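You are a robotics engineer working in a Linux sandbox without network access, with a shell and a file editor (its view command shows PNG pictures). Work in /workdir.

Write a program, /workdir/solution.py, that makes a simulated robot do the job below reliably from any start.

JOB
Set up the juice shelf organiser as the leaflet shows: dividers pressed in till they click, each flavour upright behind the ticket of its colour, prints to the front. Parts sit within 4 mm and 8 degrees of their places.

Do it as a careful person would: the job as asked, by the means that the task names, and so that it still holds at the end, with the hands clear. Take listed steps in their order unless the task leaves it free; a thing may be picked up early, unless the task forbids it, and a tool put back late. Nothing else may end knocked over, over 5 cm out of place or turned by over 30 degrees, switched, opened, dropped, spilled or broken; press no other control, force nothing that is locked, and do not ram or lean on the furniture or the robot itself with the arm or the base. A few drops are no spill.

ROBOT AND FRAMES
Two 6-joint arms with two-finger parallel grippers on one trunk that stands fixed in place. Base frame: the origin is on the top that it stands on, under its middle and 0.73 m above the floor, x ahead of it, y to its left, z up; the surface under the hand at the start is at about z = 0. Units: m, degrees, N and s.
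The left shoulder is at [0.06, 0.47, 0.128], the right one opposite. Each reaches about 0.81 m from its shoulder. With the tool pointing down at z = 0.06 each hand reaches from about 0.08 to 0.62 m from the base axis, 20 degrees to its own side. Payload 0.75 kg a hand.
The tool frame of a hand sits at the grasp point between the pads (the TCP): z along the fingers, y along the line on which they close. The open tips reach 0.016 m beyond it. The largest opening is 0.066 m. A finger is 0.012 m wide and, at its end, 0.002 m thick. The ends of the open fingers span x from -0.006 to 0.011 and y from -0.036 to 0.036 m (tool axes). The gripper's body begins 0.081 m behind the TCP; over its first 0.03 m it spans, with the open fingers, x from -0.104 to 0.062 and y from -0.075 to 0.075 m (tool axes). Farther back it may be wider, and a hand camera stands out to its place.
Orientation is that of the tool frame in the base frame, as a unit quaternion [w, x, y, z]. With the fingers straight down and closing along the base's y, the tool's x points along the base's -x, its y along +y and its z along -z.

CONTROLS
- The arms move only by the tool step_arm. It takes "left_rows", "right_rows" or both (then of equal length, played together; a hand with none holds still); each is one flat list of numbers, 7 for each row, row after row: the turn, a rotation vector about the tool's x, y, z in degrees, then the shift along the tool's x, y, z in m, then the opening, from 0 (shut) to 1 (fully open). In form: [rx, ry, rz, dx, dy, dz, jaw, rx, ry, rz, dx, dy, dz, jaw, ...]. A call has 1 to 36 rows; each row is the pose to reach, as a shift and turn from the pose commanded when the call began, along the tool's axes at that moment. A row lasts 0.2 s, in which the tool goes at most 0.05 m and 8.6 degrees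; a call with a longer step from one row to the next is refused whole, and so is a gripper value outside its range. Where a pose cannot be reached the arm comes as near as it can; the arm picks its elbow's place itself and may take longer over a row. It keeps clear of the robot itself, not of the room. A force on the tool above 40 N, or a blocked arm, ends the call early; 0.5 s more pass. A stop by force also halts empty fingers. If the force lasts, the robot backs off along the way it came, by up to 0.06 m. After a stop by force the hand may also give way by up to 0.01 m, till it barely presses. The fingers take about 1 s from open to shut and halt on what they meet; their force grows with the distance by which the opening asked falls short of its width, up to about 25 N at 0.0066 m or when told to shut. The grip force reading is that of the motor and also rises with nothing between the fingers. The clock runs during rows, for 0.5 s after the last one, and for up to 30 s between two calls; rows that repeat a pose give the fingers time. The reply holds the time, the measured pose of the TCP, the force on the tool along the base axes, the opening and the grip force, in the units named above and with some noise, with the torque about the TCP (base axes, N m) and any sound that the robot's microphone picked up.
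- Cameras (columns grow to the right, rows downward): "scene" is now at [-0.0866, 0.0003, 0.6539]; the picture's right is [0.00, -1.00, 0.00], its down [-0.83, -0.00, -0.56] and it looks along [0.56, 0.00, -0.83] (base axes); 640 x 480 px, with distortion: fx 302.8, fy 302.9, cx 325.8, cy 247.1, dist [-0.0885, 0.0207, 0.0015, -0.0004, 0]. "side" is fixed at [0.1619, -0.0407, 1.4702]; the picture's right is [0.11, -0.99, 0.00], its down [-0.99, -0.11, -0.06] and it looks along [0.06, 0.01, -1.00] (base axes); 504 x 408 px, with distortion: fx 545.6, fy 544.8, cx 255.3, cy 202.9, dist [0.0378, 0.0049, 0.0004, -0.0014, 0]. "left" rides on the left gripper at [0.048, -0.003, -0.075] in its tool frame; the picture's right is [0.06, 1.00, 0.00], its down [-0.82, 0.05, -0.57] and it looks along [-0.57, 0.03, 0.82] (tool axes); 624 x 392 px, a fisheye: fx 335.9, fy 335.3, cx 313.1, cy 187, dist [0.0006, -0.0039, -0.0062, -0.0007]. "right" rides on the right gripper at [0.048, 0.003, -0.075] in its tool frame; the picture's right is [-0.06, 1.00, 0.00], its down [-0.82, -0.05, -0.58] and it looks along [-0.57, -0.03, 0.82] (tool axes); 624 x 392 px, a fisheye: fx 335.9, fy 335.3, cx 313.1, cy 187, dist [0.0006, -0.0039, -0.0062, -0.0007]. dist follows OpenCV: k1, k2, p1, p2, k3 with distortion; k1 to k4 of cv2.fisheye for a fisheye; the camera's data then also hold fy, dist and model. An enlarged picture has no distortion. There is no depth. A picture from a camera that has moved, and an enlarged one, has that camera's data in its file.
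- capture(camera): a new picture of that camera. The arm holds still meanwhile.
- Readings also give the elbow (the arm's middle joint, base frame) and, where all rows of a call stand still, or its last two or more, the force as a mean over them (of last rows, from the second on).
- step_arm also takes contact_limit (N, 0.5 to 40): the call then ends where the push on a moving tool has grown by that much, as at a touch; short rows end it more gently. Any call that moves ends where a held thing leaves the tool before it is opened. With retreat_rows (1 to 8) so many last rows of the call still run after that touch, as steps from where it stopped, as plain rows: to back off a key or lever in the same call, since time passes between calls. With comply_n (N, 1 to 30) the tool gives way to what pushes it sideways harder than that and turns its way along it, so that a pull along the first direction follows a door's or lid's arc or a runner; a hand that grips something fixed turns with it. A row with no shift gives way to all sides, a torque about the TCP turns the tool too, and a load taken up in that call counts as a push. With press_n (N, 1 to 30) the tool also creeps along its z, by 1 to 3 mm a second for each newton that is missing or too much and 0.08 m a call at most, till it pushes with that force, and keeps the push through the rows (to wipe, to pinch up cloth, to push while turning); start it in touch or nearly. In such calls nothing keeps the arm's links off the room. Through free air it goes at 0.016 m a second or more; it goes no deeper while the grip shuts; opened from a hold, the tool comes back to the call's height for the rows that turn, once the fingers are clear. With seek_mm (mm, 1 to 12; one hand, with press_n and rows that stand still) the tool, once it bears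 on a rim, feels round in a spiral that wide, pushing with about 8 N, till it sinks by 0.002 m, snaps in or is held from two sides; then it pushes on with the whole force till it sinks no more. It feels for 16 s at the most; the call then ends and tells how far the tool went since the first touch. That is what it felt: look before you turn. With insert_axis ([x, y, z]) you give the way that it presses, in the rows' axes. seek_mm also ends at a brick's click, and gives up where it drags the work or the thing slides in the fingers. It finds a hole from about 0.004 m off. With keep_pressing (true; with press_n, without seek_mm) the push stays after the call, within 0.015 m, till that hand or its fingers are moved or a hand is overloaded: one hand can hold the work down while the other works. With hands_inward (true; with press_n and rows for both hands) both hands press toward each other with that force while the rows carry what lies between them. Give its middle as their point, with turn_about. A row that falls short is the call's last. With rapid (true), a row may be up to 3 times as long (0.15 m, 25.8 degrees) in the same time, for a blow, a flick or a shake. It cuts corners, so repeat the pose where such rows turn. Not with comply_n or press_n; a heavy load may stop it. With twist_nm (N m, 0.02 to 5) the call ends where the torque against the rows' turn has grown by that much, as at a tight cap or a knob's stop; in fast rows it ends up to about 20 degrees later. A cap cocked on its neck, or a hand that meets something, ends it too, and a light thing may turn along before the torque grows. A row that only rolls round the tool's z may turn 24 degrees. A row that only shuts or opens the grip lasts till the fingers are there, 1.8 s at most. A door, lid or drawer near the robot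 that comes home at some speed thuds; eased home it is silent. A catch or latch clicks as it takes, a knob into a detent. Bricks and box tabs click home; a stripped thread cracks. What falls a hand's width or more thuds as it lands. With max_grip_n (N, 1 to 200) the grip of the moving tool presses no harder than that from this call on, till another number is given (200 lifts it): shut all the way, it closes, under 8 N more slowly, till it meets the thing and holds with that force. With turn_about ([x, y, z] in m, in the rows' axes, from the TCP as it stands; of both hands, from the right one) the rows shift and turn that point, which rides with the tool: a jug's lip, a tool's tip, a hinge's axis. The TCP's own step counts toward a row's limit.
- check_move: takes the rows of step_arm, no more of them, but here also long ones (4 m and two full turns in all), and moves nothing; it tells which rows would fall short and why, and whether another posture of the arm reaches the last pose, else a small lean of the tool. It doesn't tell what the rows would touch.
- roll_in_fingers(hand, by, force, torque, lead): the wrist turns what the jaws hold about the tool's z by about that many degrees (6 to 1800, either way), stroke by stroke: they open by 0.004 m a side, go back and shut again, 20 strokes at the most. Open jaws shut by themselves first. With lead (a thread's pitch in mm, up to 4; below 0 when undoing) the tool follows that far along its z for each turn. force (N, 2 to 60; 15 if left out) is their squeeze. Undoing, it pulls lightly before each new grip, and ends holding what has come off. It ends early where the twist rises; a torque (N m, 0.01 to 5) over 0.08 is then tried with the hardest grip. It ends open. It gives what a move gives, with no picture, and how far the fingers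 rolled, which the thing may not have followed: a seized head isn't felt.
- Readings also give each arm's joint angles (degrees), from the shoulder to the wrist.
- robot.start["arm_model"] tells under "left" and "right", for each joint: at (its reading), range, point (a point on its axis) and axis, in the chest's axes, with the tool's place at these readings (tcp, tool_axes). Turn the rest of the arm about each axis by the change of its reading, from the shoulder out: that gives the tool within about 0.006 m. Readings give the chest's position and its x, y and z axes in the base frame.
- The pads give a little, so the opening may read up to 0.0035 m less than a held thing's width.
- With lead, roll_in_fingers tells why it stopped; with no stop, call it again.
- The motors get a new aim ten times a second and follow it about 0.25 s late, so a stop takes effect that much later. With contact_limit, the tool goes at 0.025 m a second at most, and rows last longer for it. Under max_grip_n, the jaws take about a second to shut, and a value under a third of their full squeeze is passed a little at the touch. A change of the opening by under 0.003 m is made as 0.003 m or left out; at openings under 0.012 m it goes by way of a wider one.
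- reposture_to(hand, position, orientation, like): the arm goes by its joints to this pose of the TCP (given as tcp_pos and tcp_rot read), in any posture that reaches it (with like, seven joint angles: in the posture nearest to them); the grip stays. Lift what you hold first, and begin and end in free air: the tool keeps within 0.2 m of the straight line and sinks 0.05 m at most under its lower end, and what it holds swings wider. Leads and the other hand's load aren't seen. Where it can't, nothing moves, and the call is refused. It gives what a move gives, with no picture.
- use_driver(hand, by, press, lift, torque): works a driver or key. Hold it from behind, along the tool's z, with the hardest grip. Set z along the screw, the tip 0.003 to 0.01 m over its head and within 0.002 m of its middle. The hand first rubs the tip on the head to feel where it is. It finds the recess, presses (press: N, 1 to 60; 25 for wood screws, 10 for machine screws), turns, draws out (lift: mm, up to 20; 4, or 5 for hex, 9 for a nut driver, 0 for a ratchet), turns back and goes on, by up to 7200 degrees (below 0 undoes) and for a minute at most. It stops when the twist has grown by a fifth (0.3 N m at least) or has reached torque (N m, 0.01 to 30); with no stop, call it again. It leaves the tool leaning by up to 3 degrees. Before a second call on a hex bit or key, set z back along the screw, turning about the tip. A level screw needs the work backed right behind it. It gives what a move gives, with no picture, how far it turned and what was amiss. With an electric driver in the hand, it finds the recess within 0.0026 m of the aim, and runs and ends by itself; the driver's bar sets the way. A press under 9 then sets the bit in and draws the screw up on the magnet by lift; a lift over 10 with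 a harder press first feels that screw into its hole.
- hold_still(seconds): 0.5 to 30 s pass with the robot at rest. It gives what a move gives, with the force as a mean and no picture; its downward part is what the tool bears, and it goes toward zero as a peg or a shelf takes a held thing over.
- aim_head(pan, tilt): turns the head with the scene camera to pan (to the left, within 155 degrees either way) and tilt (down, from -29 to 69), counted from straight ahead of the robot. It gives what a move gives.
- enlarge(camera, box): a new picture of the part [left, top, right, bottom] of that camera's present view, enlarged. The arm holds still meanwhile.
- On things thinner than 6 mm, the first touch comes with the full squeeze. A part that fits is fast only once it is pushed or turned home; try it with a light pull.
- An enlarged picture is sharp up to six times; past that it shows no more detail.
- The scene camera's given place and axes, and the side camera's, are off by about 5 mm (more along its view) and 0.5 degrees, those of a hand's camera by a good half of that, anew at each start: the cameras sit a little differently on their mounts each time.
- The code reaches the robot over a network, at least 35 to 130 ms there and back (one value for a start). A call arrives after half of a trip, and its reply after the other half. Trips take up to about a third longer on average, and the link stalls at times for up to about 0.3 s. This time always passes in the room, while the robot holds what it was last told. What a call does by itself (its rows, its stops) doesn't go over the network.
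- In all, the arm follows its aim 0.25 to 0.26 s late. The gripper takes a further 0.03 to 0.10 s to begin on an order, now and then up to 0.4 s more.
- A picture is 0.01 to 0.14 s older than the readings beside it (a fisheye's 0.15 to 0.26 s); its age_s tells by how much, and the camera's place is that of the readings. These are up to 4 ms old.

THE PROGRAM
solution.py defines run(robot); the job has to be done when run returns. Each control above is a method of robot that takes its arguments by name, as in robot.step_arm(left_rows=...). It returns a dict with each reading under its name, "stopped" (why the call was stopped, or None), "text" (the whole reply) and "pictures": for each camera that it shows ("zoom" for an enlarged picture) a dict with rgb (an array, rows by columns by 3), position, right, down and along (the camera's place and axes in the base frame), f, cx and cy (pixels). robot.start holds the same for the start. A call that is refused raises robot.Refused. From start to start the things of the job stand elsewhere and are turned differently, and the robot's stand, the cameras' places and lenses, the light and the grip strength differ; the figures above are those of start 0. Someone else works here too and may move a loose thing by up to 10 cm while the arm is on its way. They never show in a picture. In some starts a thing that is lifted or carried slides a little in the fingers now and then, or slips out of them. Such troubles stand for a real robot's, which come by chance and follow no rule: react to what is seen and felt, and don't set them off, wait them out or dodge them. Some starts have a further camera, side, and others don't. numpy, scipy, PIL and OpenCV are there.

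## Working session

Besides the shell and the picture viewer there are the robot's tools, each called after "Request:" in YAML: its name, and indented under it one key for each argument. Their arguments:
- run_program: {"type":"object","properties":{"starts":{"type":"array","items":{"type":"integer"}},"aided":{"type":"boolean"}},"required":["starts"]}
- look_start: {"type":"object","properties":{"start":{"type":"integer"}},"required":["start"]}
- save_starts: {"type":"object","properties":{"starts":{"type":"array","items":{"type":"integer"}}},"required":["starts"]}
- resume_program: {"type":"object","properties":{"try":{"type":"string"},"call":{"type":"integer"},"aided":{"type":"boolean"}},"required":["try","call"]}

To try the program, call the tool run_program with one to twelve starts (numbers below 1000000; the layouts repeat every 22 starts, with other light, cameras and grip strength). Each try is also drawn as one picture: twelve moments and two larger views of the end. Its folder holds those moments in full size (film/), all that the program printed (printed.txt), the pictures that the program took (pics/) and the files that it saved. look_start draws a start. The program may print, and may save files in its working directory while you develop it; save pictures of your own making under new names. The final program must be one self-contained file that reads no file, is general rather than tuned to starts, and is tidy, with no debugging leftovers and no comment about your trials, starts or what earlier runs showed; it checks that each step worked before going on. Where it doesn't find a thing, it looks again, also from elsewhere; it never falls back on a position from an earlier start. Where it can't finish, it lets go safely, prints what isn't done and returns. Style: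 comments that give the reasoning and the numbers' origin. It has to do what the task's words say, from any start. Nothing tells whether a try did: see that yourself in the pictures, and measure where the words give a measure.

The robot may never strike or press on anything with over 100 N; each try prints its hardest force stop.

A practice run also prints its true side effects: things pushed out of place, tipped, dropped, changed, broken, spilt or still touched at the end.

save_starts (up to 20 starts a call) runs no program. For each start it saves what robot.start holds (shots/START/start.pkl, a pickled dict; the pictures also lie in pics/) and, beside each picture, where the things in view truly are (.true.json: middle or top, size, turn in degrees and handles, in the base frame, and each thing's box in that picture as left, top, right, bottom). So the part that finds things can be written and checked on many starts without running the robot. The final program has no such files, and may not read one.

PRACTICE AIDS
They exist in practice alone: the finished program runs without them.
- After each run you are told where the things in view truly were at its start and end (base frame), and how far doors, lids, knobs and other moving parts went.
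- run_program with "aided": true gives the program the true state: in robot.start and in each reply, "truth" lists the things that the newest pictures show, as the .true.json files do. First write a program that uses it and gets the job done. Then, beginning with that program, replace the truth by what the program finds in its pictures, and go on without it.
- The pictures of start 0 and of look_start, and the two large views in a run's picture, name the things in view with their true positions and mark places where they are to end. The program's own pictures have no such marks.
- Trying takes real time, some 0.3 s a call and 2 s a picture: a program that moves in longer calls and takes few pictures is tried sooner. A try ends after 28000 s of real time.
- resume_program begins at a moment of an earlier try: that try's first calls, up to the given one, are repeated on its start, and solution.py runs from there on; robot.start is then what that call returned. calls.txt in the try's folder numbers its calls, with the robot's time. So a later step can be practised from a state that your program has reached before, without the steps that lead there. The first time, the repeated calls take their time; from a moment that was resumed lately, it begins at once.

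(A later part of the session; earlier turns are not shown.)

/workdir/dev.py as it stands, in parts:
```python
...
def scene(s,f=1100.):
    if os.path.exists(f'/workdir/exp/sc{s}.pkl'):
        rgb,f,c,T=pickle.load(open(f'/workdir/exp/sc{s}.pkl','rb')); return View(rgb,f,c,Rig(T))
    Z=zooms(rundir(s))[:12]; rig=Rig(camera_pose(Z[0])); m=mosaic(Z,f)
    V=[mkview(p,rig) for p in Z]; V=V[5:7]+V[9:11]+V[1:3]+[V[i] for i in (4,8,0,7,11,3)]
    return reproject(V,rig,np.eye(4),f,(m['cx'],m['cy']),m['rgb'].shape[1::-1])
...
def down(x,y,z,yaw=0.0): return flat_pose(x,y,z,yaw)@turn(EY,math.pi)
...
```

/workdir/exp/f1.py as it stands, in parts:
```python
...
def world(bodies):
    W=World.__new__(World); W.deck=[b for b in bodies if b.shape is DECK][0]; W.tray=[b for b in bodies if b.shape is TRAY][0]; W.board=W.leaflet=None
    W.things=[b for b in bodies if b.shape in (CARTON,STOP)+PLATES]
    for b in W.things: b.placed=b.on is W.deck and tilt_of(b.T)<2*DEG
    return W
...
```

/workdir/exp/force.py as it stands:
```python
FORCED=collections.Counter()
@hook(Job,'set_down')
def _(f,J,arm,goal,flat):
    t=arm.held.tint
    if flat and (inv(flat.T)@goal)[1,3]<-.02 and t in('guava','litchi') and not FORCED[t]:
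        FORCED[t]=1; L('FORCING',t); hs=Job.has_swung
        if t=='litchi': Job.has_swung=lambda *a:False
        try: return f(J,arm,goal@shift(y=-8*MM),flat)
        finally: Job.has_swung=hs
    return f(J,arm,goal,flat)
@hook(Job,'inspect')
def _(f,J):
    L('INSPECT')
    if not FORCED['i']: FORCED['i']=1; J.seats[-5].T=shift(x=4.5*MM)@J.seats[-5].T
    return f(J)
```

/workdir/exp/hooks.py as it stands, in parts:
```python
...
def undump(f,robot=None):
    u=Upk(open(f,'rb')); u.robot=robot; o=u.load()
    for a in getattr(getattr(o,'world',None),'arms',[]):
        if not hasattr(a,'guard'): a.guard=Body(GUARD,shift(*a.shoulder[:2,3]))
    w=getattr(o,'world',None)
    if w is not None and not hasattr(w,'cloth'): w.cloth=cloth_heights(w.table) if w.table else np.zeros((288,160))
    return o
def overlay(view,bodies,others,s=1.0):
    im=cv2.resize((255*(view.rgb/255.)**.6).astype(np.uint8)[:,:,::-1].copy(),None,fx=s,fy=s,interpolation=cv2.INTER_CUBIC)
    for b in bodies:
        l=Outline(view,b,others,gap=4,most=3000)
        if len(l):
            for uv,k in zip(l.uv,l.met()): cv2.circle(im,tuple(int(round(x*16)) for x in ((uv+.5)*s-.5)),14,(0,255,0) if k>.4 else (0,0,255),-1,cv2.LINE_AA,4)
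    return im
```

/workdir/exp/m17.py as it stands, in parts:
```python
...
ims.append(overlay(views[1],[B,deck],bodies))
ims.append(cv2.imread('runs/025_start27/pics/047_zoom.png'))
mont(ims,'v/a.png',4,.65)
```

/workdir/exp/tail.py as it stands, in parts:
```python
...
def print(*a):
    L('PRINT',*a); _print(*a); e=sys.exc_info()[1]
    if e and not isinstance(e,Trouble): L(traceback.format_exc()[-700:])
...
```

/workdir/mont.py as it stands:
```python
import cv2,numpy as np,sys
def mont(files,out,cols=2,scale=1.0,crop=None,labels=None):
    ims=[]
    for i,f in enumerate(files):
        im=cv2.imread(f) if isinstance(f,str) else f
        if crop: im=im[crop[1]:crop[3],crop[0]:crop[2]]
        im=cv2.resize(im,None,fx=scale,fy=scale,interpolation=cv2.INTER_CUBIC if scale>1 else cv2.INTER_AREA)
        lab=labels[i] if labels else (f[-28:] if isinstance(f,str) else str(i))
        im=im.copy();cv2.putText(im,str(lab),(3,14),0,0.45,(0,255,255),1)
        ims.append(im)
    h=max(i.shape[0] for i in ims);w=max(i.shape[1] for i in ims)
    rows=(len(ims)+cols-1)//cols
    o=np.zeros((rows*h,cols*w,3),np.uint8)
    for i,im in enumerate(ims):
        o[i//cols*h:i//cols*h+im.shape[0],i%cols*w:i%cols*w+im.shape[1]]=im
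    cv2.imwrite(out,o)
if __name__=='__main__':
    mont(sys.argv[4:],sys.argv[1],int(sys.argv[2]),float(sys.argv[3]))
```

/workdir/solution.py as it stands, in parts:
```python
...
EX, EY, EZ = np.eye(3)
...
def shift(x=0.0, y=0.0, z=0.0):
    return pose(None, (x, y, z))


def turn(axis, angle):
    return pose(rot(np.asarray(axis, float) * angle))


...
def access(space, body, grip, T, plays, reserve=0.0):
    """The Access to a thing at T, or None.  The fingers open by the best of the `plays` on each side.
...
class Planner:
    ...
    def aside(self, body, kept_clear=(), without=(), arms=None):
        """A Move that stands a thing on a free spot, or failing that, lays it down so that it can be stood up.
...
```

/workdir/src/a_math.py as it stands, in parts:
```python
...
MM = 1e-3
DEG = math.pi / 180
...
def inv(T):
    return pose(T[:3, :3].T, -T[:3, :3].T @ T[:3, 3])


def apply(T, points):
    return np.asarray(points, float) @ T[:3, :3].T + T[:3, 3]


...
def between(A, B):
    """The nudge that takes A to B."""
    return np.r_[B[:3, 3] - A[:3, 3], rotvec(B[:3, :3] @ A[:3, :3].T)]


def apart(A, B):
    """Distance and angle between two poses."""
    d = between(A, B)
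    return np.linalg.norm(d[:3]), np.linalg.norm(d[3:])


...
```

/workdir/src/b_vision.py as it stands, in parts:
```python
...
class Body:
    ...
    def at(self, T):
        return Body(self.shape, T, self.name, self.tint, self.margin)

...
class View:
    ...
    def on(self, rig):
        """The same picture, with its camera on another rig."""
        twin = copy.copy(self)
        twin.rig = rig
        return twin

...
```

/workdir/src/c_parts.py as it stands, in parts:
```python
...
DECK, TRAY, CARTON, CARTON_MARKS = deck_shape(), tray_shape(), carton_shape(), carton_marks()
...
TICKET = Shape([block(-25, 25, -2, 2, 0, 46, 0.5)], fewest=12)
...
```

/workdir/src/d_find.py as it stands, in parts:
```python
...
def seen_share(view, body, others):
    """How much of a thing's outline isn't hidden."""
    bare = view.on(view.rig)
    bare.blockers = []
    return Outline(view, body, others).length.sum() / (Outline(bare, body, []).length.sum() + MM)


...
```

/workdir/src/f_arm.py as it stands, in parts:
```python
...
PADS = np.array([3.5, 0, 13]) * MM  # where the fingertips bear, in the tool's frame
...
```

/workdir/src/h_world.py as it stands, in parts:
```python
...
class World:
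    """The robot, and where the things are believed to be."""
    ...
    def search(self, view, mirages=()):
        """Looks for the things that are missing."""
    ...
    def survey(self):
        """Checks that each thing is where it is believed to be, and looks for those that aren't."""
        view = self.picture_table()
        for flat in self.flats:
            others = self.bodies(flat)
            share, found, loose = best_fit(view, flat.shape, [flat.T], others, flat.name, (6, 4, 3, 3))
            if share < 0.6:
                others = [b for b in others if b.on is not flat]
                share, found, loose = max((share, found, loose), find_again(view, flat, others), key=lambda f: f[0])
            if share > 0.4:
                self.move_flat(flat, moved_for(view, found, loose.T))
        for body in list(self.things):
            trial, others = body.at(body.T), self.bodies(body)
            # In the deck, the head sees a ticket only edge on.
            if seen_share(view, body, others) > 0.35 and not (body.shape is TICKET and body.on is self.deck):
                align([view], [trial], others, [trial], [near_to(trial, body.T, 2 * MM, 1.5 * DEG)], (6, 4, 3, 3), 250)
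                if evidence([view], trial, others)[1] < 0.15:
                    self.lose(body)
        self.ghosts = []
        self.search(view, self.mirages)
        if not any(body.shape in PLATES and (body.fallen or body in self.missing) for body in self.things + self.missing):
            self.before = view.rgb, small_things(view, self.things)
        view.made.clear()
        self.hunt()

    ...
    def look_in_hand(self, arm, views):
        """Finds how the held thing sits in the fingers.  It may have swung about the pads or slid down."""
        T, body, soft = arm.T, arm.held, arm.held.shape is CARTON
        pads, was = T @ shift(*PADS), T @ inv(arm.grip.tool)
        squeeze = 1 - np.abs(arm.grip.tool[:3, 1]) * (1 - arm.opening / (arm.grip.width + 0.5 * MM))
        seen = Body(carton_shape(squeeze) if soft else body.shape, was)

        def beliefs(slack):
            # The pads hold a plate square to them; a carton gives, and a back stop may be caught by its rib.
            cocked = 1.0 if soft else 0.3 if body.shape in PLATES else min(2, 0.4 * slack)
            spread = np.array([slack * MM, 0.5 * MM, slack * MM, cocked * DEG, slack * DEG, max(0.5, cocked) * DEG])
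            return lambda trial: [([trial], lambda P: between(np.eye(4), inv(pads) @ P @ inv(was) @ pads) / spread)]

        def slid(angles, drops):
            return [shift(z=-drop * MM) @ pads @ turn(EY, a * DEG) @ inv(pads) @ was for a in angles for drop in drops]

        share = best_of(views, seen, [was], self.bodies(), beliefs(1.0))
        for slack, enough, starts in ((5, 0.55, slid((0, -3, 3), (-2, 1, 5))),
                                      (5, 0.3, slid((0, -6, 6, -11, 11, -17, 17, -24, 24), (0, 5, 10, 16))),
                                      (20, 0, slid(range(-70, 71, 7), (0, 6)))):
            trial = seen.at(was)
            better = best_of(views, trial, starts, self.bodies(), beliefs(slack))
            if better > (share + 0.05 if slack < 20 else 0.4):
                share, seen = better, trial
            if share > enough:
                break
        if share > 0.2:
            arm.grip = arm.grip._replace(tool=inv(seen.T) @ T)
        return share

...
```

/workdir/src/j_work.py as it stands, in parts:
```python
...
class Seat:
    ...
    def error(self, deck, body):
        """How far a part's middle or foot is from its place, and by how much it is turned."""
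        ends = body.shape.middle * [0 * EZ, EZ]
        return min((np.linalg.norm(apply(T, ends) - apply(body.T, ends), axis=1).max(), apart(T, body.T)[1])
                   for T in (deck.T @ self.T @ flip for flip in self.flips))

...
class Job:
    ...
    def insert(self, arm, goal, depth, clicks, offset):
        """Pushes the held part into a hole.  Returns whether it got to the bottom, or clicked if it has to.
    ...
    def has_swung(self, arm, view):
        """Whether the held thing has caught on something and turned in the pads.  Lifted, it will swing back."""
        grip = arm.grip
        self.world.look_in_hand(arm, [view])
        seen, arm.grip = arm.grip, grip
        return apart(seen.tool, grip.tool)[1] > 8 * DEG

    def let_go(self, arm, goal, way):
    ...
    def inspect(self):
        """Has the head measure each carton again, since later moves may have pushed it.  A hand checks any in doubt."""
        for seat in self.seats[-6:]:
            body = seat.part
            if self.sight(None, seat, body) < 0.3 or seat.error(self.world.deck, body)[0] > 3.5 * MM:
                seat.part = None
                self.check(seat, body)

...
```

View /workdir/v/a.jpg

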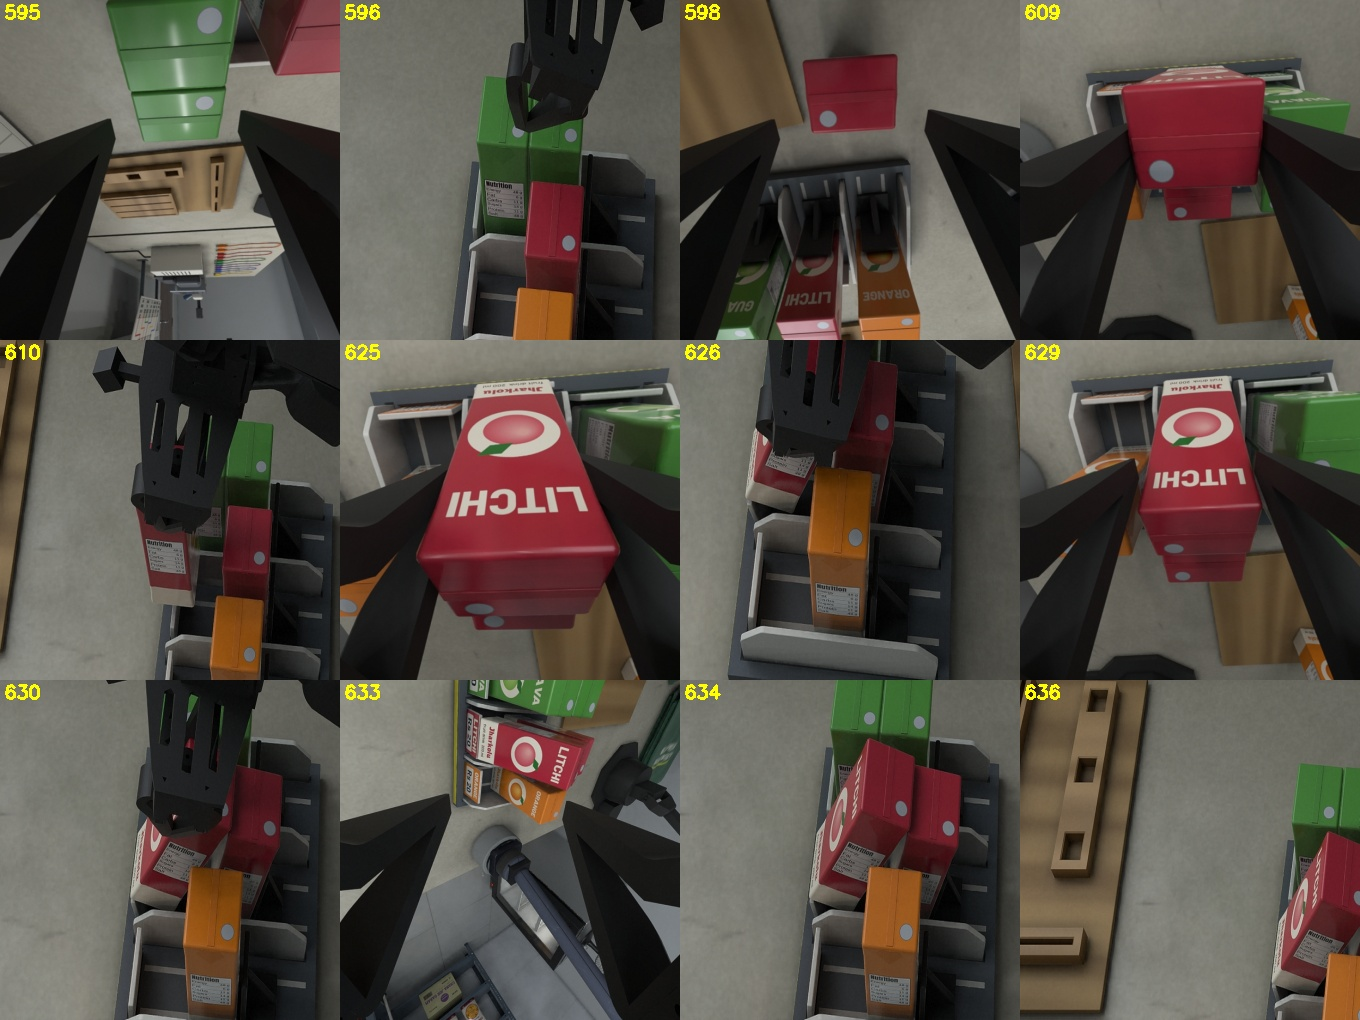

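```bash
cd /workdir && grep -h "in_hand .* carton.*views 1" runs/03*/log.txt runs/041*/log.txt | sed 's/.*share //' | awk '{printf "%.1f\n",$1}' | sort -n | uniq -c | tr '\n' ';'; echo; python3 - <<'E'
import sys; sys.path.insert(0,'/workdir/exp'); from ed import *
sub('h_world','(20, 0, slid(range(-70, 71, 7), (0, 6)))):','(20, 0, slid(range(-70, 71, 7), (0, 6, -10, -20) if soft else (0, 6)))):')
sub('h_world','It may have swung about the pads or slid down.','It may have swung about the pads or slid along them.')
sub('h_world','''        for body in list(self.things):
            trial, others = body.at(body.T), self.bodies(body)
            # In the deck, the head sees a ticket only edge on.
            if seen_share(view, body, others) > 0.35 and not (body.shape is TICKET and body.on is self.deck):
''','''        for body in sorted(self.things, key=lambda b: b.shape is not CARTON):
            trial, others = body.at(body.T), self.bodies(body)
            # In the deck, the head sees a ticket only edge on, and a stray carton may hide the other parts there.
            stray = any(b.shape is CARTON and (b in self.missing or b.on is self.deck and not b.placed)
                        for b in self.things + self.missing)
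            unseen = body.on is self.deck and (body.shape is TICKET or stray and body.placed and body.shape is not CARTON)
            if not unseen and seen_share(view, body, others) > 0.35:
''')
sub('j_work','''        """Whether the held thing has caught on something and turned in the pads.  Lifted, it will swing back."""
        grip = arm.grip
        self.world.look_in_hand(arm, [view])
        seen, arm.grip = arm.grip, grip
        return apart(seen.tool, grip.tool)[1] > 8 * DEG
''','''        """Whether the held carton has caught on something and no longer sits as it did.  Lifted, it will swing back."""
        grip = arm.grip
        share = self.world.look_in_hand(arm, [view])
        seen, arm.grip = arm.grip, grip
        return share < 0.15 or apart(seen.tool, grip.tool)[1] > 8 * DEG
''')
E
sed -n 76,97p src/h_world.py; cat > exp/s22.py <<'E'
from dev import *
import time,types
views,bodies,b,T,g,g2,deck,op=undump('runs/045_start99/dbg/0544_hand.pkl',None)
arm=types.SimpleNamespace(T=T,held=b,grip=g,opening=op); W=types.SimpleNamespace(bodies=lambda:bodies)
t=time.time(); s=World.look_in_hand(W,arm,views); print(s,np.round(between(inv(g.tool),inv(arm.grip.tool))/np.array([MM]*3+[DEG]*3),1),apply(arm.grip.tool,PADS)/MM,time.time()-t)
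cv2.imwrite('v/a.jpg',cv2.resize(overlay(views[0],[b.at(T@inv(arm.grip.tool))],bodies),(450,450)))
E
./py exp/s22.py
```

```text
      3 -0.2;      1 -0.1;      2 0.1;      2 0.2;      1 0.3;      4 0.4;     16 0.5;     28 0.6;     10 0.7;      1 0.8;

    def depth_in_cloth(self, bodies):
        points = np.vstack([apply(body.T, body.shape.rim) for body in bodies])
        return max(0, (lookup(self.cloth, cells_at(points)) - points[:, 2]).max())

    def move_flat(self, flat, T):
        for body in self.things:
            if body.on is flat:
                body.T = T @ inv(flat.T) @ body.T
        flat.T = T

    def add(self, body):
        body.on = next((flat for flat in self.flats if level_at(body.middle, [flat]) > 0), None)
        self.things.append(body)
        body.placed = False

    def lose(self, body, mirage=False):
        self.things = [b for b in self.things if b is not body]
        self.mirages += [body.at(body.T)] if mirage and body.shape is not CARTON else []
        self.missing.append(body)
        self.ghosts.append(body.at(body.T))

0.0033262991429560055 [0. 0. 0. 0. 0. 0.] [  0.14  -0.09 100.06] 2.190723180770874
```

```bash
cd /workdir && grep "in_hand .* carton.*views 1" runs/03*/log.txt runs/041*/log.txt | awk '{s=$0; sub(/.*share /,"",s); if (s+0<0.35) print $0}' | sed 's/runs.//; s/log.txt//; s/in_hand//; s/carton//' | cut -c1-170; ./py - <<'E'
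from dev import *
import glob,re
ims=[cv2.imread('v/a.jpg')]
for f in sorted(glob.glob('runs/03*/log.txt')+glob.glob('runs/041*/log.txt')):
    for l in open(f):
        m=re.search(r'^(\d+) .*in_hand \w+ carton.*share (\S+) views 1',l)
        if m and float(m[2])<.25:
            im=cv2.imread(f[:-7]+'dbg/%04d_hand0.jpg'%int(m[1]))
            if im is not None: cv2.putText(im,f[5:16]+' '+m[1],(4,30),0,1,(0,255,255),2); ims.append(im)
ims=[cv2.resize(i,(330,330)) for i in ims][:8]
while len(ims)%4: ims.append(0*ims[0])
cv2.imwrite('v/b.jpg',np.vstack([np.hstack(ims[i:i+4]) for i in range(0,len(ims),4)]))
E
```

```text
037_start48/:545 1208   orange  [0.0 0.0 0.0 0.0 0.0 0.0] share 0.19 views 1 open 37.2 [-135.6 289.6 92.6] TRUE [-140.5 293.4 94.0] yaw 142 tilt 1
037_start48/:547 1211   orange  [0.0 0.0 0.0 0.0 0.0 0.0] share 0.19 views 1 open 37.2 [-136.1 290.2 92.9] TRUE [-141.4 294.5 94.0] yaw 142 tilt 1
037_start67/:465 1035   guava  [0.0 0.0 0.0 0.0 0.0 0.0] share -0.22 views 1 open 35.8 [-74.1 -162.0 49.7] 
037_start67/:467 1038   guava  [0.0 0.0 0.0 0.0 0.0 0.0] share -0.14 views 1 open 35.8 [-74.2 -160.9 48.9] 
037_start67/:492 1096   guava  [0.0 0.0 0.0 0.0 0.0 0.0] share -0.17 views 1 open 36.1 [-72.7 -263.1 85.2] TRUE [-93.4 -263.1 92.0] yaw 5 tilt 1
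037_start67/:494 1100   guava  [0.0 0.0 0.0 0.0 0.0 0.0] share -0.20 views 1 open 36.1 [-73.0 -263.4 84.6] TRUE [-93.3 -264.1 92.0] yaw 5 tilt 1
038_start89/:626 1429   orange  [-3.2 -0.5 -2.7 -0.2 1.0 1.4] share 0.33 views 1 open 37.7 [99.3 198.7 83.4] TRUE [98.5 200.7 87.0] yaw -178 tilt 2
039_start50/:500 1154   guava  [0.0 0.0 0.0 0.0 0.0 0.0] share 0.07 views 1 open 43.9 [83.5 -359.4 90.9] TRUE [84.3 -355.9 90.0] yaw -8 tilt 1
039_start50/:502 1158   guava  [0.0 0.0 0.0 0.0 0.0 0.0] share 0.09 views 1 open 43.9 [84.1 -356.7 94.7] TRUE [84.6 -352.9 94.0] yaw -7 tilt 1
```

View /workdir/v/b.jpg

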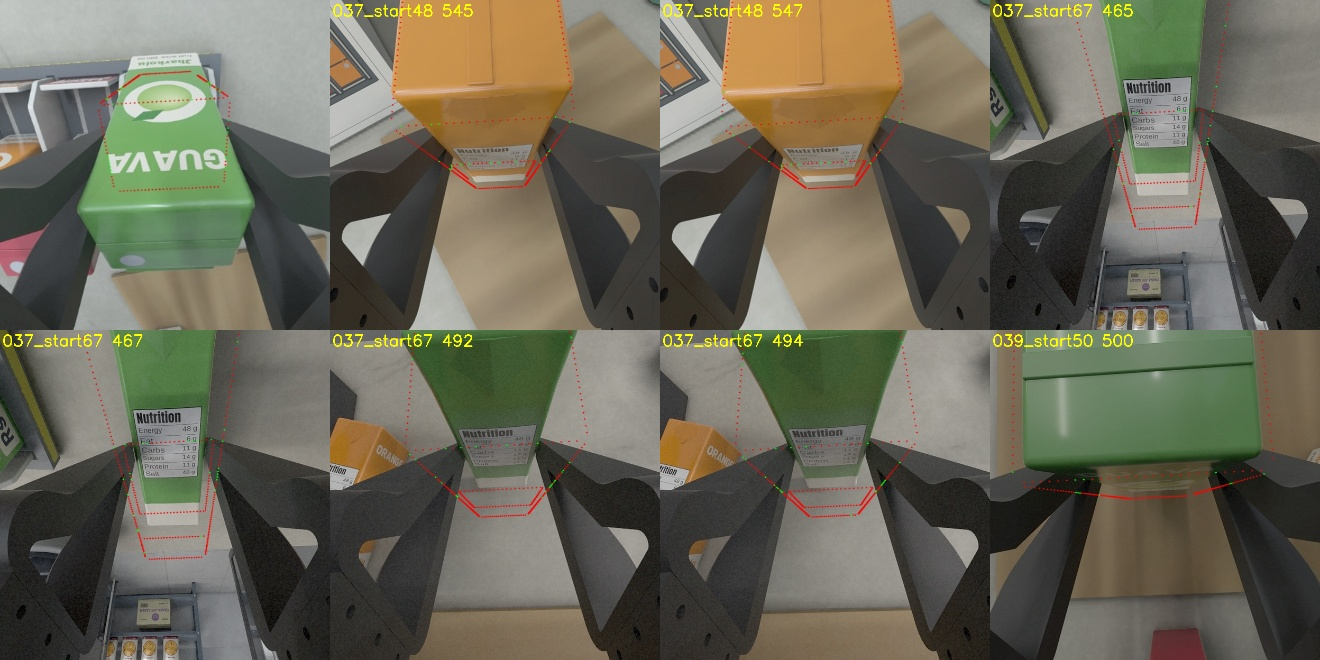

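```bash
cd /workdir && ./mk 2400 runs/041_start99/snap/512.pkl && cat exp/force.py >> solution.py
```

```text
(no output)
```

Request:
resume_program:
  try: "041_start99"
  call: 512
  aided: true

```text
start 99: the program ran to its end; ended at 1798 s after 346 calls; force stops 0; side effects: none; picture: runs/046_start99/film.png
truly, at the start (base frame, m): lane deck middle [0.287, -0.06, 0.008], turned 84.0 degrees; back stop middle [0.372, 0.258, 0.045], turned 32.0 degrees; back stop middle [0.495, 0.201, 0.018], turned 118.0 degrees; back stop middle [0.274, 0.258, 0.045], turned -51.0 degrees; guava shelf ticket middle [0.215, 0.23, 0.031], turned -90.0 degrees; litchi shelf ticket middle [0.215, 0.38, 0.031], turned -90.0 degrees; orange shelf ticket middle [0.215, 0.305, 0.031], turned -90.0 degrees; guava drink carton middle [0.107, -0.24, 0.06], turned 10.0 degrees; litchi drink carton middle [0.209, -0.379, 0.068], turned 3.0 degrees; orange drink carton middle [0.255, -0.315, 0.068], turned 43.0 degrees; guava drink carton middle [0.297, -0.554, 0.028], turned 92.0 degrees; litchi drink carton middle [0.425, -0.233, 0.068], turned 117.0 degrees; orange drink carton middle [0.422, -0.347, 0.068], turned -151.0 degrees; lane divider middle [0.385, 0.41, 0.034], turned -90.0 degrees; lane divider middle [0.385, 0.374, 0.034], turned -90.0 degrees; lane divider middle [0.385, 0.338, 0.034], turned -90.0 degrees
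truly, at the end (base frame, m): lane deck middle [0.226, -0.016, 0.008], turned 170.0 degrees; back stop middle [0.214, -0.08, 0.042], turned 170.0 degrees; back stop middle [0.154, -0.039, 0.042], turned 170.0 degrees; back stop middle [0.285, -0.062, 0.042], turned 170.0 degrees; guava shelf ticket middle [0.303, 0.039, 0.027], turned 170.0 degrees; litchi shelf ticket middle [0.238, 0.051, 0.027], turned 170.0 degrees; orange shelf ticket middle [0.172, 0.061, 0.027], turned 170.0 degrees; guava drink carton middle [0.288, -0.026, 0.076], turned 169.0 degrees; litchi drink carton middle [0.229, -0.004, 0.074], turned 170.0 degrees; orange drink carton middle [0.162, -0.002, 0.076], turned 170.0 degrees; guava drink carton middle [0.298, 0.014, 0.076], turned 169.0 degrees; litchi drink carton middle [0.219, -0.056, 0.066], turned 170.0 degrees; orange drink carton middle [0.422, -0.347, 0.068], turned -151.0 degrees; lane divider middle [0.128, 0.001, 0.03], turned 170.0 degrees; lane divider middle [0.193, -0.01, 0.03], turned 170.0 degrees; lane divider middle [0.258, -0.022, 0.03], turned 170.0 degrees
Looking again: the guava carton isn't where it was
Looking again: the front litchi carton didn't stay
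Looking again: the litchi carton isn't where it was
Looking again: no way to take the front litchi carton
Looking again: no way to take the front litchi carton
Looking again: no way to take the front litchi carton
Looking again: no way to take the front litchi carton
Looking again: no way to take the front litchi carton
Looking again: no way to take the front litchi carton
Looking again: no way to take the front litchi carton
Not done: ['front litchi carton', 'front orange carton']
calls 858 robot 1773 s wall 725 s mem 508 MB
```

```bash
cd /workdir && grep -v -e "step foot" -e "look deck" -e "    f " -e snap runs/046_start99/log.txt | sed 's/ yaw / y/; s/ carton//g; s/\.[0-9]\([] ]\)/\1/g' | cut -c1-150 | awk '$1>=523' | head -90
```

```text
523 1179  gripped 44 [-0 -1 0 0 -0 0]
527 1189  in_hand guava [0 -0 0 -0 0 0] share 0.63 views 2 open 44 [-67 -64 133] TRUE [-66 -64 135] y0 tilt 1
531 1199 FORCING guava
544 1222  in_hand guava [0 0 0 0 0 0] share -0.07 views 1 open 44 [-65 -50 68] 
544 1222  lower guava False [299 26 16] lean 9 [-0 -0 -7 0 0 -0] [-65 -50 68] 
548 1231  in_hand guava [0 0 0 0 0 0] share -0.16 views 2 open 44 [-64 -63 117] 
551 1237  in_hand guava [0 0 0 0 0 0] share -0.17 views 2 open 44 [-67 -61 119] 
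554 1252  in_hand guava [0 0 0 0 0 0] share -0.01 views 1 open 44 [-148 248 96] 
556 1256  in_hand guava [0 0 0 0 0 0] share -0.04 views 1 open 44 [-150 245 92] 
561 1268  lower guava True [330 -280 7] lean 10 [0 0 -1 0 -0 0] [-148 246 66] 
565 1274  look_at guava [0 0 0 0 0 0] share -0.62
567 1280  look_at guava [0 0 0 0 0 0] share -0.32
567 1280 PRINT Looking again: the guava isn't where it was
580 1286  search [('guava', '[332 -209 27]', '89', '0.82')] 0
580 1286 survey missing []
582 1295  look_at guava [-2 -1 -0 -1 1 1] share 0.87
583 1295 grip right guava [330 -209 27] at [0 0 64] w 46 lean 40 open 64
589 1309  gripped 44 [-0 -0 -0 0 -0 0]
592 1317  in_hand guava [-0 -0 -3 -0 0 0] share 0.50 views 1 open 44 [-189 64 84] TRUE [-189 63 86] y-139 tilt 1
604 1343  lower guava True [400 -110 -0] lean 50 [-0 -1 -0 -0 -0 0] [-189 67 59] TRUE [-189 65 61] y-139 tilt 0
608 1354  look_at guava [-0 0 0 -0 0 0] share 0.83
609 1354 grip right guava [399 -110 60] at [0 0 99] w 46 lean 20 open 64
615 1368  gripped 44 [0 -0 0 0 0 0]
620 1379  in_hand guava [0 -0 0 -0 0 0] share 0.51 views 2 open 44 [-65 -64 127] TRUE [-65 -65 128] y0 tilt 0
632 1405  in_hand guava [0 0 -0 0 -0 -0] share 0.67 views 1 open 44 [-69 -43 76] TRUE [-69 -43 77] y-1 tilt 0
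638 1416  in_hand guava [-0 -0 -0 0 0 -0] share 0.68 views 1 open 44 [-65 -43 75] TRUE [-65 -43 76] y-1 tilt 0
638 1416  lower guava True [300 17 16] lean 20 [1 0 -0 -0 -0 -0] [-65 -42 75] TRUE [-65 -43 76] y-1 tilt 0
642 1421  sight 0.63 2
642 1421  check front guava True 1 mm 0 deg [-65 -42 75] TRUE [-65 -42 76] y-1 tilt 0
644 1429  look_at litchi [-6 1 1 -0 -0 -0] share 0.86
645 1429 grip right litchi [203 -372 69] at [0 0 99] w 46 lean 10 open 64
651 1442  gripped 45 [-0 -0 -0 -0 0 0]
656 1454  in_hand litchi [0 -1 0 0 -0 -0] share 0.46 views 2 open 45 [-0 -61 138] TRUE [-1 -62 138] y0 tilt 1
659 1463 FORCING litchi
679 1502  lower litchi True [236 37 16] lean 10 [-1 1 -1 0 -0 -0] [-1 -49 74] 
684 1506  sight -0.15 2
688 1521  sight 0.02 2
688 1521  check front litchi False 10 mm 0 deg [-5 -50 76] 
688 1521 PRINT Looking again: the front litchi didn't stay
701 1529  search [] 2
703 1537  search [] 2
705 1542  search [] 2
708 1549  search [('litchi', '[199 110 61]', '119', '0.49'), ('litchi', '[199 110 61]', '119', '0.49')] 0
711 1563  look_at litchi [0 0 0 0 0 0] share -0.21
713 1566  look_at litchi [0 0 0 0 0 0] share -0.23
715 1572  search [('litchi', '[238 19 76]', '33', '0.49'), ('litchi', '[237 -90 34]', '90', '0.57')] 0
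715 1572 survey missing []
718 1585  look_at litchi [1 -0 0 -0 -0 -0] share -0.10
720 1590  look_at litchi [-1 0 -0 0 0 0] share -0.06
720 1590 PRINT Looking again: the litchi isn't where it was
733 1596  search [('litchi', '[234 2 64]', '56', '0.77'), ('litchi', '[195 -77 75]', '1', '0.28')] 0
735 1604  look_at litchi [-0 -1 0 -0 0 0] share 0.05
738 1612  search [] 1
741 1620  search [('litchi', '[235 -38 77]', '24', '0.36')] 0
744 1631  look_at litchi [2 1 -0 0 -0 -0] share 0.17
747 1646  search [] 1
749 1653  search [] 1
752 1661  search [('litchi', '[209 -56 77]', '23', '0.37')] 0
756 1676  look_at litchi [-1 -1 0 0 -0 -0] share -0.12
760 1692  search [] 1
763 1705  search [] 1
767 1718  search [] 1
769 1724  search [] 1
772 1733  search [('litchi', '[258 -104 36]', '85', '0.32')] 0
774 1737  look_at litchi [0 0 0 0 0 0] share -0.20
776 1741  search [('litchi', '[555 -20 18]', '88', '0.38')] 0
778 1745  look_at litchi [0 0 0 0 0 0] share 0.18
780 1751  search [] 1
783 1759  search [] 1
785 1764  search [('litchi', '[281 -110 34]', '90', '0.26')] 0
785 1764 survey missing []
785 1764 PULL litchi False
785 1764 PRINT Looking again: no way to take the front litchi
798 1773  search [('litchi', '[217 -50 66]', '54', '0.57')] 0
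798 1773 survey missing []
798 1773 PULL litchi False
798 1773 PRINT Looking again: no way to take the front litchi
810 1773 survey missing []
810 1773 PULL litchi False
810 1773 PRINT Looking again: no way to take the front litchi
822 1773 survey missing []
822 1773 PULL litchi False
822 1773 PRINT Looking again: no way to take the front litchi
834 1773 survey missing []
834 1773 PULL litchi False
834 1773 PRINT Looking again: no way to take the front litchi
846 1773 survey missing []
846 1773 PULL litchi False
846 1773 PRINT Looking again: no way to take the front litchi
858 1773 survey missing []
```

```bash
cd /workdir && python3 - <<'E'
import sys; sys.path.insert(0,'/workdir/exp'); from ed import *
sub('h_world','(20, 0, slid(range(-70, 71, 7), (0, 6, -10, -20) if soft else (0, 6)))):','(20, 0, slid(range(-70, 71, 7), (0, 6)))):')
sub('h_world','It may have swung about the pads or slid along them.','It may have swung about the pads or slid down.')
s=open('/workdir/exp/force.py').read().replace("t in('guava','litchi')","t in()")
open('/workdir/exp/force.py','w').write(s)
E
cat > exp/s23.py <<'E'
from dev import *
import glob
for f in ('runs/041_start99/snap/631.pkl','runs/041_start73/snap/574.pkl','runs/041_start72/snap/502.pkl'):
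    J=undump(f,None); W=J.world
    b=[b for b in W.things if b.shape is CARTON and b.tint=='litchi' and not b.placed][0]
    b.T=W.deck.T@shift(0,-.033,.1)@turn(EX,-28*DEG)@shift(z=-.06); b.on=W.deck
    m=J.planner.aside(b,[W.deck])
    print(f[5:16],m and (m.arm.hand,round(m.cost,2),np.round(apply(m.grip.tool,PADS)/MM),round(m.access.opening/MM),np.round(np.array(m.access.lifts)/MM).tolist()))
E
./py exp/s23.py; ./mk 2400 runs/041_start99/snap/512.pkl && cat exp/force.py >> solution.py
```

```text
041_start99 ('left', np.float64(2.34), array([ 0.,  0., 64.]), 51, [[0.0, 0.0, 40.0], [4.0, 20.0, 40.0]])
041_start73 None
041_start72 ('left', np.float64(2.46), array([ 0.,  0., 64.]), 51, [[0.0, 0.0, 40.0], [2.0, -20.0, 40.0]])
```

Request:
resume_program:
  try: "041_start99"
  call: 512
  aided: true

```text
start 99: the program ran to its end; ended at 1801 s after 336 calls; force stops 0; side effects: none; picture: runs/047_start99/film.png
truly, at the start (base frame, m): lane deck middle [0.287, -0.06, 0.008], turned 84.0 degrees; back stop middle [0.372, 0.258, 0.045], turned 32.0 degrees; back stop middle [0.495, 0.201, 0.018], turned 118.0 degrees; back stop middle [0.274, 0.258, 0.045], turned -51.0 degrees; guava shelf ticket middle [0.215, 0.23, 0.031], turned -90.0 degrees; litchi shelf ticket middle [0.215, 0.38, 0.031], turned -90.0 degrees; orange shelf ticket middle [0.215, 0.305, 0.031], turned -90.0 degrees; guava drink carton middle [0.107, -0.24, 0.06], turned 10.0 degrees; litchi drink carton middle [0.209, -0.379, 0.068], turned 3.0 degrees; orange drink carton middle [0.255, -0.315, 0.068], turned 43.0 degrees; guava drink carton middle [0.297, -0.554, 0.028], turned 92.0 degrees; litchi drink carton middle [0.425, -0.233, 0.068], turned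 117.0 degrees; orange drink carton middle [0.422, -0.347, 0.068], turned -151.0 degrees; lane divider middle [0.385, 0.41, 0.034], turned -90.0 degrees; lane divider middle [0.385, 0.374, 0.034], turned -90.0 degrees; lane divider middle [0.385, 0.338, 0.034], turned -90.0 degrees
truly, at the end (base frame, m): lane deck middle [0.226, -0.016, 0.008], turned 170.0 degrees; back stop middle [0.22, -0.051, 0.042], turned 168.0 degrees; back stop middle [0.154, -0.039, 0.042], turned 170.0 degrees; back stop middle [0.284, -0.062, 0.042], turned 170.0 degrees; guava shelf ticket middle [0.302, 0.038, 0.027], turned 170.0 degrees; litchi shelf ticket middle [0.237, 0.049, 0.027], turned 170.0 degrees; orange shelf ticket middle [0.172, 0.061, 0.027], turned 170.0 degrees; guava drink carton middle [0.292, -0.027, 0.076], turned 169.0 degrees; litchi drink carton middle [0.234, 0.024, 0.076], turned 170.0 degrees; orange drink carton middle [0.161, -0.002, 0.076], turned 170.0 degrees; guava drink carton middle [0.299, 0.015, 0.076], turned 169.0 degrees; litchi drink carton middle [0.223, -0.015, 0.076], turned 169.0 degrees; orange drink carton middle [0.168, 0.038, 0.076], turned 170.0 degrees; lane divider middle [0.128, 0.001, 0.03], turned 170.0 degrees; lane divider middle [0.193, -0.01, 0.03], turned 170.0 degrees; lane divider middle [0.258, -0.022, 0.03], turned 170.0 degrees
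Not done: []
calls 848 robot 1798 s wall 730 s mem 379 MB
```

```bash
cd /workdir && f=$(ls -d runs/*_start99 | tail -1)/log.txt; grep -v -e "step foot" -e "look deck" -e "    f " -e snap -e gripped $f | sed 's/ yaw / y/; s/ carton//g' | cut -c1-150 | awk '$1>=523' | grep -v -e look_at -e " search" | head -70; grep "step foot" $f | sed 's/.*foot \[//; s/\] swing//; s/\[.*TRUE \[/| /; s/\] yaw.*tilt/ t/' | awk '$3>38 && $3<60 && $2<-30' | head -24
```

```text
528 1191  in_hand guava [1.5 -0.7 0.2 -0.4 -0.8 0.4] share 0.60 views 2 open 44.2 [-65.8 -63.5 130.1] TRUE [-65.0 -63.2 132.0] y0 tilt 1
540 1216  in_hand guava [-0.5 -0.3 1.4 0.1 0.3 -0.3] share 0.48 views 1 open 44.2 [-67.3 -42.2 76.8] TRUE [-66.7 -42.2 77.0] y0 tilt 1
540 1216  lower guava True [298.6 18.5 16.0] lean 10 [-0.8 0.1 -0.6 -0.1 0.3 0.2] [-67.1 -41.9 75.4] TRUE [-66.7 -42.2 77.0] y0 tilt 1
544 1220  sight 0.61 2
544 1220  check front guava True 0.6 mm 0.3 deg [-66.4 -41.3 75.6] TRUE [-66.7 -42.2 76.0] y0 tilt 0
547 1227 grip right litchi [204.1 -372.1 69.3] at [0.0 0.0 99.0] w 46 lean 10 open 64
559 1254  in_hand litchi [-0.7 -1.1 -0.3 0.3 0.7 0.3] share 0.50 views 2 open 44.7 [2.1 -62.7 137.2] TRUE [1.9 -62.6 137.0] y0 tilt 1
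572 1282  in_hand litchi [0.4 3.4 0.4 2.1 -0.4 -0.2] share 0.68 views 1 open 44.7 [-1.8 -41.6 77.1] TRUE [-1.6 -42.9 76.0] y-1 tilt 1
578 1293  in_hand litchi [-0.2 4.5 0.5 2.8 -0.0 -0.3] share 0.66 views 1 open 44.9 [0.9 -40.2 77.6] TRUE [0.2 -41.6 76.0] y-1 tilt 1
578 1293  lower litchi True [235.0 30.6 16.0] lean 11 [1.5 -0.4 1.2 -0.2 -0.4 -0.4] [1.1 -41.8 77.2] TRUE [0.2 -41.6 76.0] y-1 tilt 1
582 1297  sight 0.62 2
582 1297  check front litchi True 1.7 mm 0.6 deg [1.2 -39.8 76.1] TRUE [1.0 -40.4 76.0] y-1 tilt 0
585 1304 grip right orange [419.4 -344.0 68.8] at [0.0 0.0 99.0] w 46 lean 10 open 64
595 1328  in_hand orange [0.9 -0.5 0.3 0.1 -0.5 0.2] share 0.58 views 2 open 46.1 [64.1 -60.9 130.4] TRUE [63.7 -61.9 131.0] y0 tilt 1
606 1351  in_hand orange [-0.4 -1.5 0.7 -1.4 0.3 -0.4] share 0.68 views 1 open 46.1 [63.6 -41.7 76.2] TRUE [64.4 -42.5 76.0] y0 tilt 0
613 1364  in_hand orange [-1.4 -0.7 -0.9 0.6 0.4 -0.5] share 0.63 views 1 open 46.1 [64.9 -44.6 74.6] TRUE [66.5 -43.1 76.0] y0 tilt 0
613 1364  lower orange True [170.2 42.2 16.0] lean 10 [1.3 -1.9 -0.5 -0.3 -0.3 0.4] [65.8 -43.2 75.5] TRUE [66.5 -43.1 76.0] y0 tilt 0
617 1368  sight 0.53 2
617 1368  check front orange True 2.3 mm 0.3 deg [66.7 -43.0 76.2] TRUE [66.5 -43.1 76.0] y0 tilt 0
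630 1375 survey missing []
630 1375 INSPECT
631 1375  sight 0.66 1 HEAD [-62.9 0.2 75.8] TRUE [-63.0 0.1 76.0] y0 tilt 0
634 1384  sight 0.62 2
634 1384  check back guava False 3.1 mm 0.5 deg [-63.2 0.2 75.5] TRUE [-63.0 0.1 76.0] y0 tilt 0
635 1384  sight 0.60 1 HEAD [-0.3 1.1 75.7] TRUE [-0.2 1.0 76.0] y-2 tilt 0
638 1388  sight 0.61 2
638 1388  check back litchi False 5.0 mm 2.0 deg [0.0 1.1 75.8] TRUE [-0.2 1.0 76.0] y-2 tilt 0
639 1388  sight 0.65 1 HEAD [66.1 -2.0 75.6] TRUE [66.4 -2.5 76.0] y0 tilt 0
640 1388  sight 0.63 1 HEAD [-66.6 -41.4 75.6] TRUE [-66.7 -42.2 76.0] y0 tilt 0
641 1388  sight 0.50 1 HEAD [0.5 -40.2 76.1] TRUE [1.0 -40.4 76.0] y-1 tilt 0
642 1388  sight 0.59 1 HEAD [66.6 -42.9 76.2] TRUE [66.5 -43.1 76.0] y0 tilt 0
646 1403 grip left guava [299.5 18.4 76.4] at [0.0 0.0 99.0] w 46 lean 10 open 54
654 1425  in_hand guava [0.5 -1.0 -2.8 -0.6 -0.3 0.2] share 0.47 views 1 open 44.2 [-140.4 -150.2 79.9] TRUE [-140.3 -148.6 83.0] y161 tilt 1
662 1442  lower guava True [390.0 110.0 -0.5] lean 11 [-0.1 0.1 -1.8 0.0 -0.0 -0.1] [-139.1 -148.3 57.7] TRUE [-139.5 -147.5 60.0] y160 tilt 0
668 1457 grip right guava [288.6 -23.4 75.7] at [0.0 0.0 99.0] w 46 lean 10 open 51
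678 1476  in_hand guava [-0.1 -0.5 0.1 -0.1 0.3 0.7] share 0.43 views 2 open 44.1 [-65.0 -19.9 127.6] TRUE [-65.4 -20.7 128.0] y0 tilt 1
687 1496  in_hand guava [-0.9 2.3 0.0 1.8 0.4 -0.4] share 0.46 views 1 open 44.1 [-66.3 -0.4 76.9] TRUE [-66.7 -1.6 76.0] y-1 tilt 0
687 1496  lower guava True [292.4 -22.3 16.0] lean 10 [0.2 -1.1 0.9 0.4 -0.2 0.3] [-65.8 -0.8 76.9] TRUE [-66.7 -1.6 76.0] y-1 tilt 0
691 1501  sight 0.52 2
691 1501  check back guava True 0.9 mm 0.4 deg [-66.2 -0.4 75.5] TRUE [-66.9 -0.6 76.0] y-1 tilt 0
694 1505 grip right litchi [237.6 28.5 75.9] at [0.0 0.0 99.0] w 46 lean 11 open 51
703 1529  in_hand litchi [3.5 0.7 -0.1 0.9 -2.1 0.2] share 0.51 views 1 open 44.9 [-189.0 74.8 86.6] TRUE [-191.7 73.8 87.0] y-139 tilt 3
710 1545  lower litchi True [400.0 -120.0 -0.5] lean 11 [0.4 -1.3 -0.3 -0.2 -0.2 -0.0] [-189.5 76.3 59.2] TRUE [-191.6 72.8 60.0] y-140 tilt 0
715 1557 grip right litchi [227.2 -11.6 75.8] at [0.0 0.0 99.0] w 46 lean 0 open 54
725 1577  in_hand litchi [-0.3 -0.6 0.1 -0.4 0.2 0.5] share 0.41 views 2 open 44.7 [3.3 -21.1 131.7] TRUE [2.8 -21.8 129.0] y0 tilt 1
736 1601  in_hand litchi [-0.3 0.4 0.9 0.1 0.3 -0.6] share 0.39 views 1 open 44.7 [3.1 -0.2 76.5] TRUE [3.1 -0.5 76.0] y-1 tilt 0
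743 1615  in_hand litchi [-0.6 1.2 1.1 0.5 0.4 -0.6] share 0.35 views 1 open 44.7 [3.6 0.4 76.4] TRUE [4.1 -0.3 76.0] y-1 tilt 0
743 1615  lower litchi True [222.7 -9.3 16.0] lean 1 [-0.7 -0.7 -0.7 0.0 -0.2 0.0] [3.7 -0.2 75.3] TRUE [4.1 -0.3 76.0] y-1 tilt 0
747 1621  sight 0.50 2
747 1621  check back litchi True 1.3 mm 0.4 deg [3.8 0.0 75.9] TRUE [3.1 -0.5 76.0] y-1 tilt 0
751 1634 grip left guava [389.5 110.3 60.6] at [0.0 0.0 99.0] w 46 lean 10 open 64
762 1658  in_hand guava [1.9 0.5 -0.5 0.3 -1.0 0.2] share 0.45 views 2 open 44.1 [-65.4 -62.9 124.7] TRUE [-66.0 -63.4 124.0] y0 tilt 1
775 1686  in_hand guava [0.1 -1.6 -0.1 -0.8 -0.1 0.1] share 0.59 views 1 open 44.1 [-68.0 -41.6 77.2] TRUE [-67.8 -41.4 78.0] y0 tilt 1
782 1699  in_hand guava [0.9 -5.3 0.7 -3.0 -0.4 0.4] share 0.56 views 1 open 44.1 [-63.9 -44.6 77.7] TRUE [-65.5 -43.0 76.0] y0 tilt 1
787 1708  in_hand guava [0.1 -1.7 2.3 -0.7 -0.0 -0.1] share 0.64 views 1 open 44.2 [-66.9 -41.5 75.7] TRUE [-67.8 -41.4 76.0] y0 tilt 0
793 1719  in_hand guava [-1.1 -0.1 2.6 0.1 0.5 -0.2] share 0.56 views 1 open 44.1 [-65.0 -41.5 80.0] TRUE [-65.5 -43.0 79.0] y0 tilt 0
793 1719  lower guava True [298.2 19.0 16.0] lean 10 [1.1 0.1 1.4 0.6 0.5 -0.2] [-64.5 -41.3 77.4] TRUE [-65.5 -43.0 79.0] y0 tilt 0
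797 1724  sight 0.64 2
797 1724  check front guava True 1.9 mm 0.9 deg [-65.8 -42.6 75.7] TRUE [-66.5 -43.2 76.0] y-1 tilt 0
801 1735 grip right litchi [399.9 -118.2 60.3] at [0.0 0.0 99.0] w 46 lean 10 open 64
813 1762  in_hand litchi [-0.6 -1.5 -0.1 0.2 0.5 0.1] share 0.56 views 2 open 44.9 [1.9 -63.1 130.3] TRUE [1.1 -63.8 131.0] y0 tilt 0
825 1787  in_hand litchi [0.2 2.1 -0.0 1.8 -0.0 -0.3] share 0.66 views 1 open 44.9 [-0.4 -42.3 76.6] TRUE [-0.8 -41.8 76.0] y0 tilt 1
825 1787  lower litchi True [235.0 29.7 16.0] lean 10 [-0.2 -0.8 0.7 -0.0 0.0 0.5] [-0.6 -42.5 76.7] TRUE [-0.8 -41.8 76.0] y0 tilt 1
829 1791  sight 0.57 2
829 1791  check front litchi True 0.8 mm 0.3 deg [-0.5 -40.4 75.7] TRUE [-0.9 -40.8 76.0] y0 tilt 0
842 1798 survey missing []
842 1798 INSPECT
843 1798  sight 0.58 1 HEAD [-67.0 -0.3 75.4] TRUE [-66.9 -0.6 76.0] y-1 tilt 0
844 1798  sight 0.64 1 HEAD [1.9 -0.3 75.8] TRUE [3.1 -0.5 76.0] y-1 tilt 0
845 1798  sight 0.67 1 HEAD [66.1 -2.0 75.6] TRUE [66.4 -2.5 76.0] y0 tilt 0
-65.2 -37.5 55.2 -1.4 | -65.9 -41.1 117.0 t 2
-66.0 -39.6 55.5 -1.4 | -65.5 -43.0 118.0 t 2
-66.2 -40.8 39.5 -1.2 | -66.3 -44.2 101.0 t 2
1.7 -39.8 57.3 -1.1 | 0.2 -41.6 117.0 t 1
-0.9 -39.1 58.2 -1.1 | -1.9 -41.0 118.0 t 1
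-0.2 -41.8 58.3 -0.9 | -1.6 -42.9 118.0 t 1
1.6 -38.0 54.6 -1.6 | -0.1 -39.6 114.0 t 2
1.7 -41.5 43.1 -0.8 | -0.6 -42.8 103.0 t 1
65.7 -40.2 58.1 -1.0 | 64.4 -42.5 118.0 t 1
65.4 -39.8 56.1 -1.3 | 63.4 -42.6 116.0 t 1
65.1 -42.1 43.0 -0.8 | 63.7 -44.6 103.0 t 1
-66.6 -40.9 59.9 -0.3 | -67.8 -41.4 119.0 t 0
-64.3 -39.5 53.0 -1.1 | -65.9 -41.1 112.0 t 1
-67.4 -39.6 55.9 -1.4 | -67.8 -41.4 115.0 t 2
-65.9 -39.7 46.6 -1.3 | -66.9 -41.2 106.0 t 1
-0.6 -40.4 55.3 -1.2 | -1.7 -41.9 116.0 t 2
-0.5 -39.9 41.0 -1.1 | -1.7 -41.9 102.0 t 2
```

```bash
cd /workdir && cp src_bak_042/i_plan.py src/i_plan.py && python3 - <<'E'
import sys; sys.path.insert(0,'/workdir/exp'); from ed import *
sub('j_work','seat.error(self.world.deck, body)[0] > 3.5 * MM:','seat.error(self.world.deck, body)[0] > 3.7 * MM:')
E
diff -r src src_bak_042 | grep -c '^<'; python3 - <<'E'
rows=[l.split() for l in open('/workdir/runs/042_start111/calls.txt') if l[0].isdigit()]
pic=0; run=0; out=[]
for i,r in enumerate(rows):
    if r[3]=='enlarge': run+=1
    else:
        if run>=10: out.append((rows[i-run][0],rows[i-run][1]))
        run=0
print(out)
E
ls runs/042_start111/film; ls runs/042_start111/pics | grep png | sed 's/_zoom.png//' | awk '$1+0>380' | tr '\n' ' '
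```

```text
39
[('5', '4.8'), ('60', '154.4'), ('604', '1350.1'), ('814', '1772.9')]
00_0s.png
01_71s.png
02_110s.png
03_184s.png
04_294s.png
05_459s.png
06_638s.png
07_883s.png
08_1089s.png
09_1339s.png
10_1565s.png
11_1901s.png
381 384 394 404 405 408 420 421 430 436 439 440 444 445 447 458 459 469 472 473 475 476 479 489 490 503 508 511 512 515 516 520 530 531 541 549 554 557 558 561 562 565 567 580 590 602 604 614 624 635 647 648 649 661 662 663 664 665 666 667 668 669 670 671 672 674 675 676 679 690 702 703 704 714 720 724 727 728 730 745 746 757 763 768 771 772 776 777 779 790 791 803 806 807 809 810 813 827 841 851 864 866 868 870 872 874 876 877 878 879 880 881 882 883 884 885 886 887 889 899 911 912 926 933 936 937 940 941 943 944 945 946 947 948 949 950 951 952 953 954 
```

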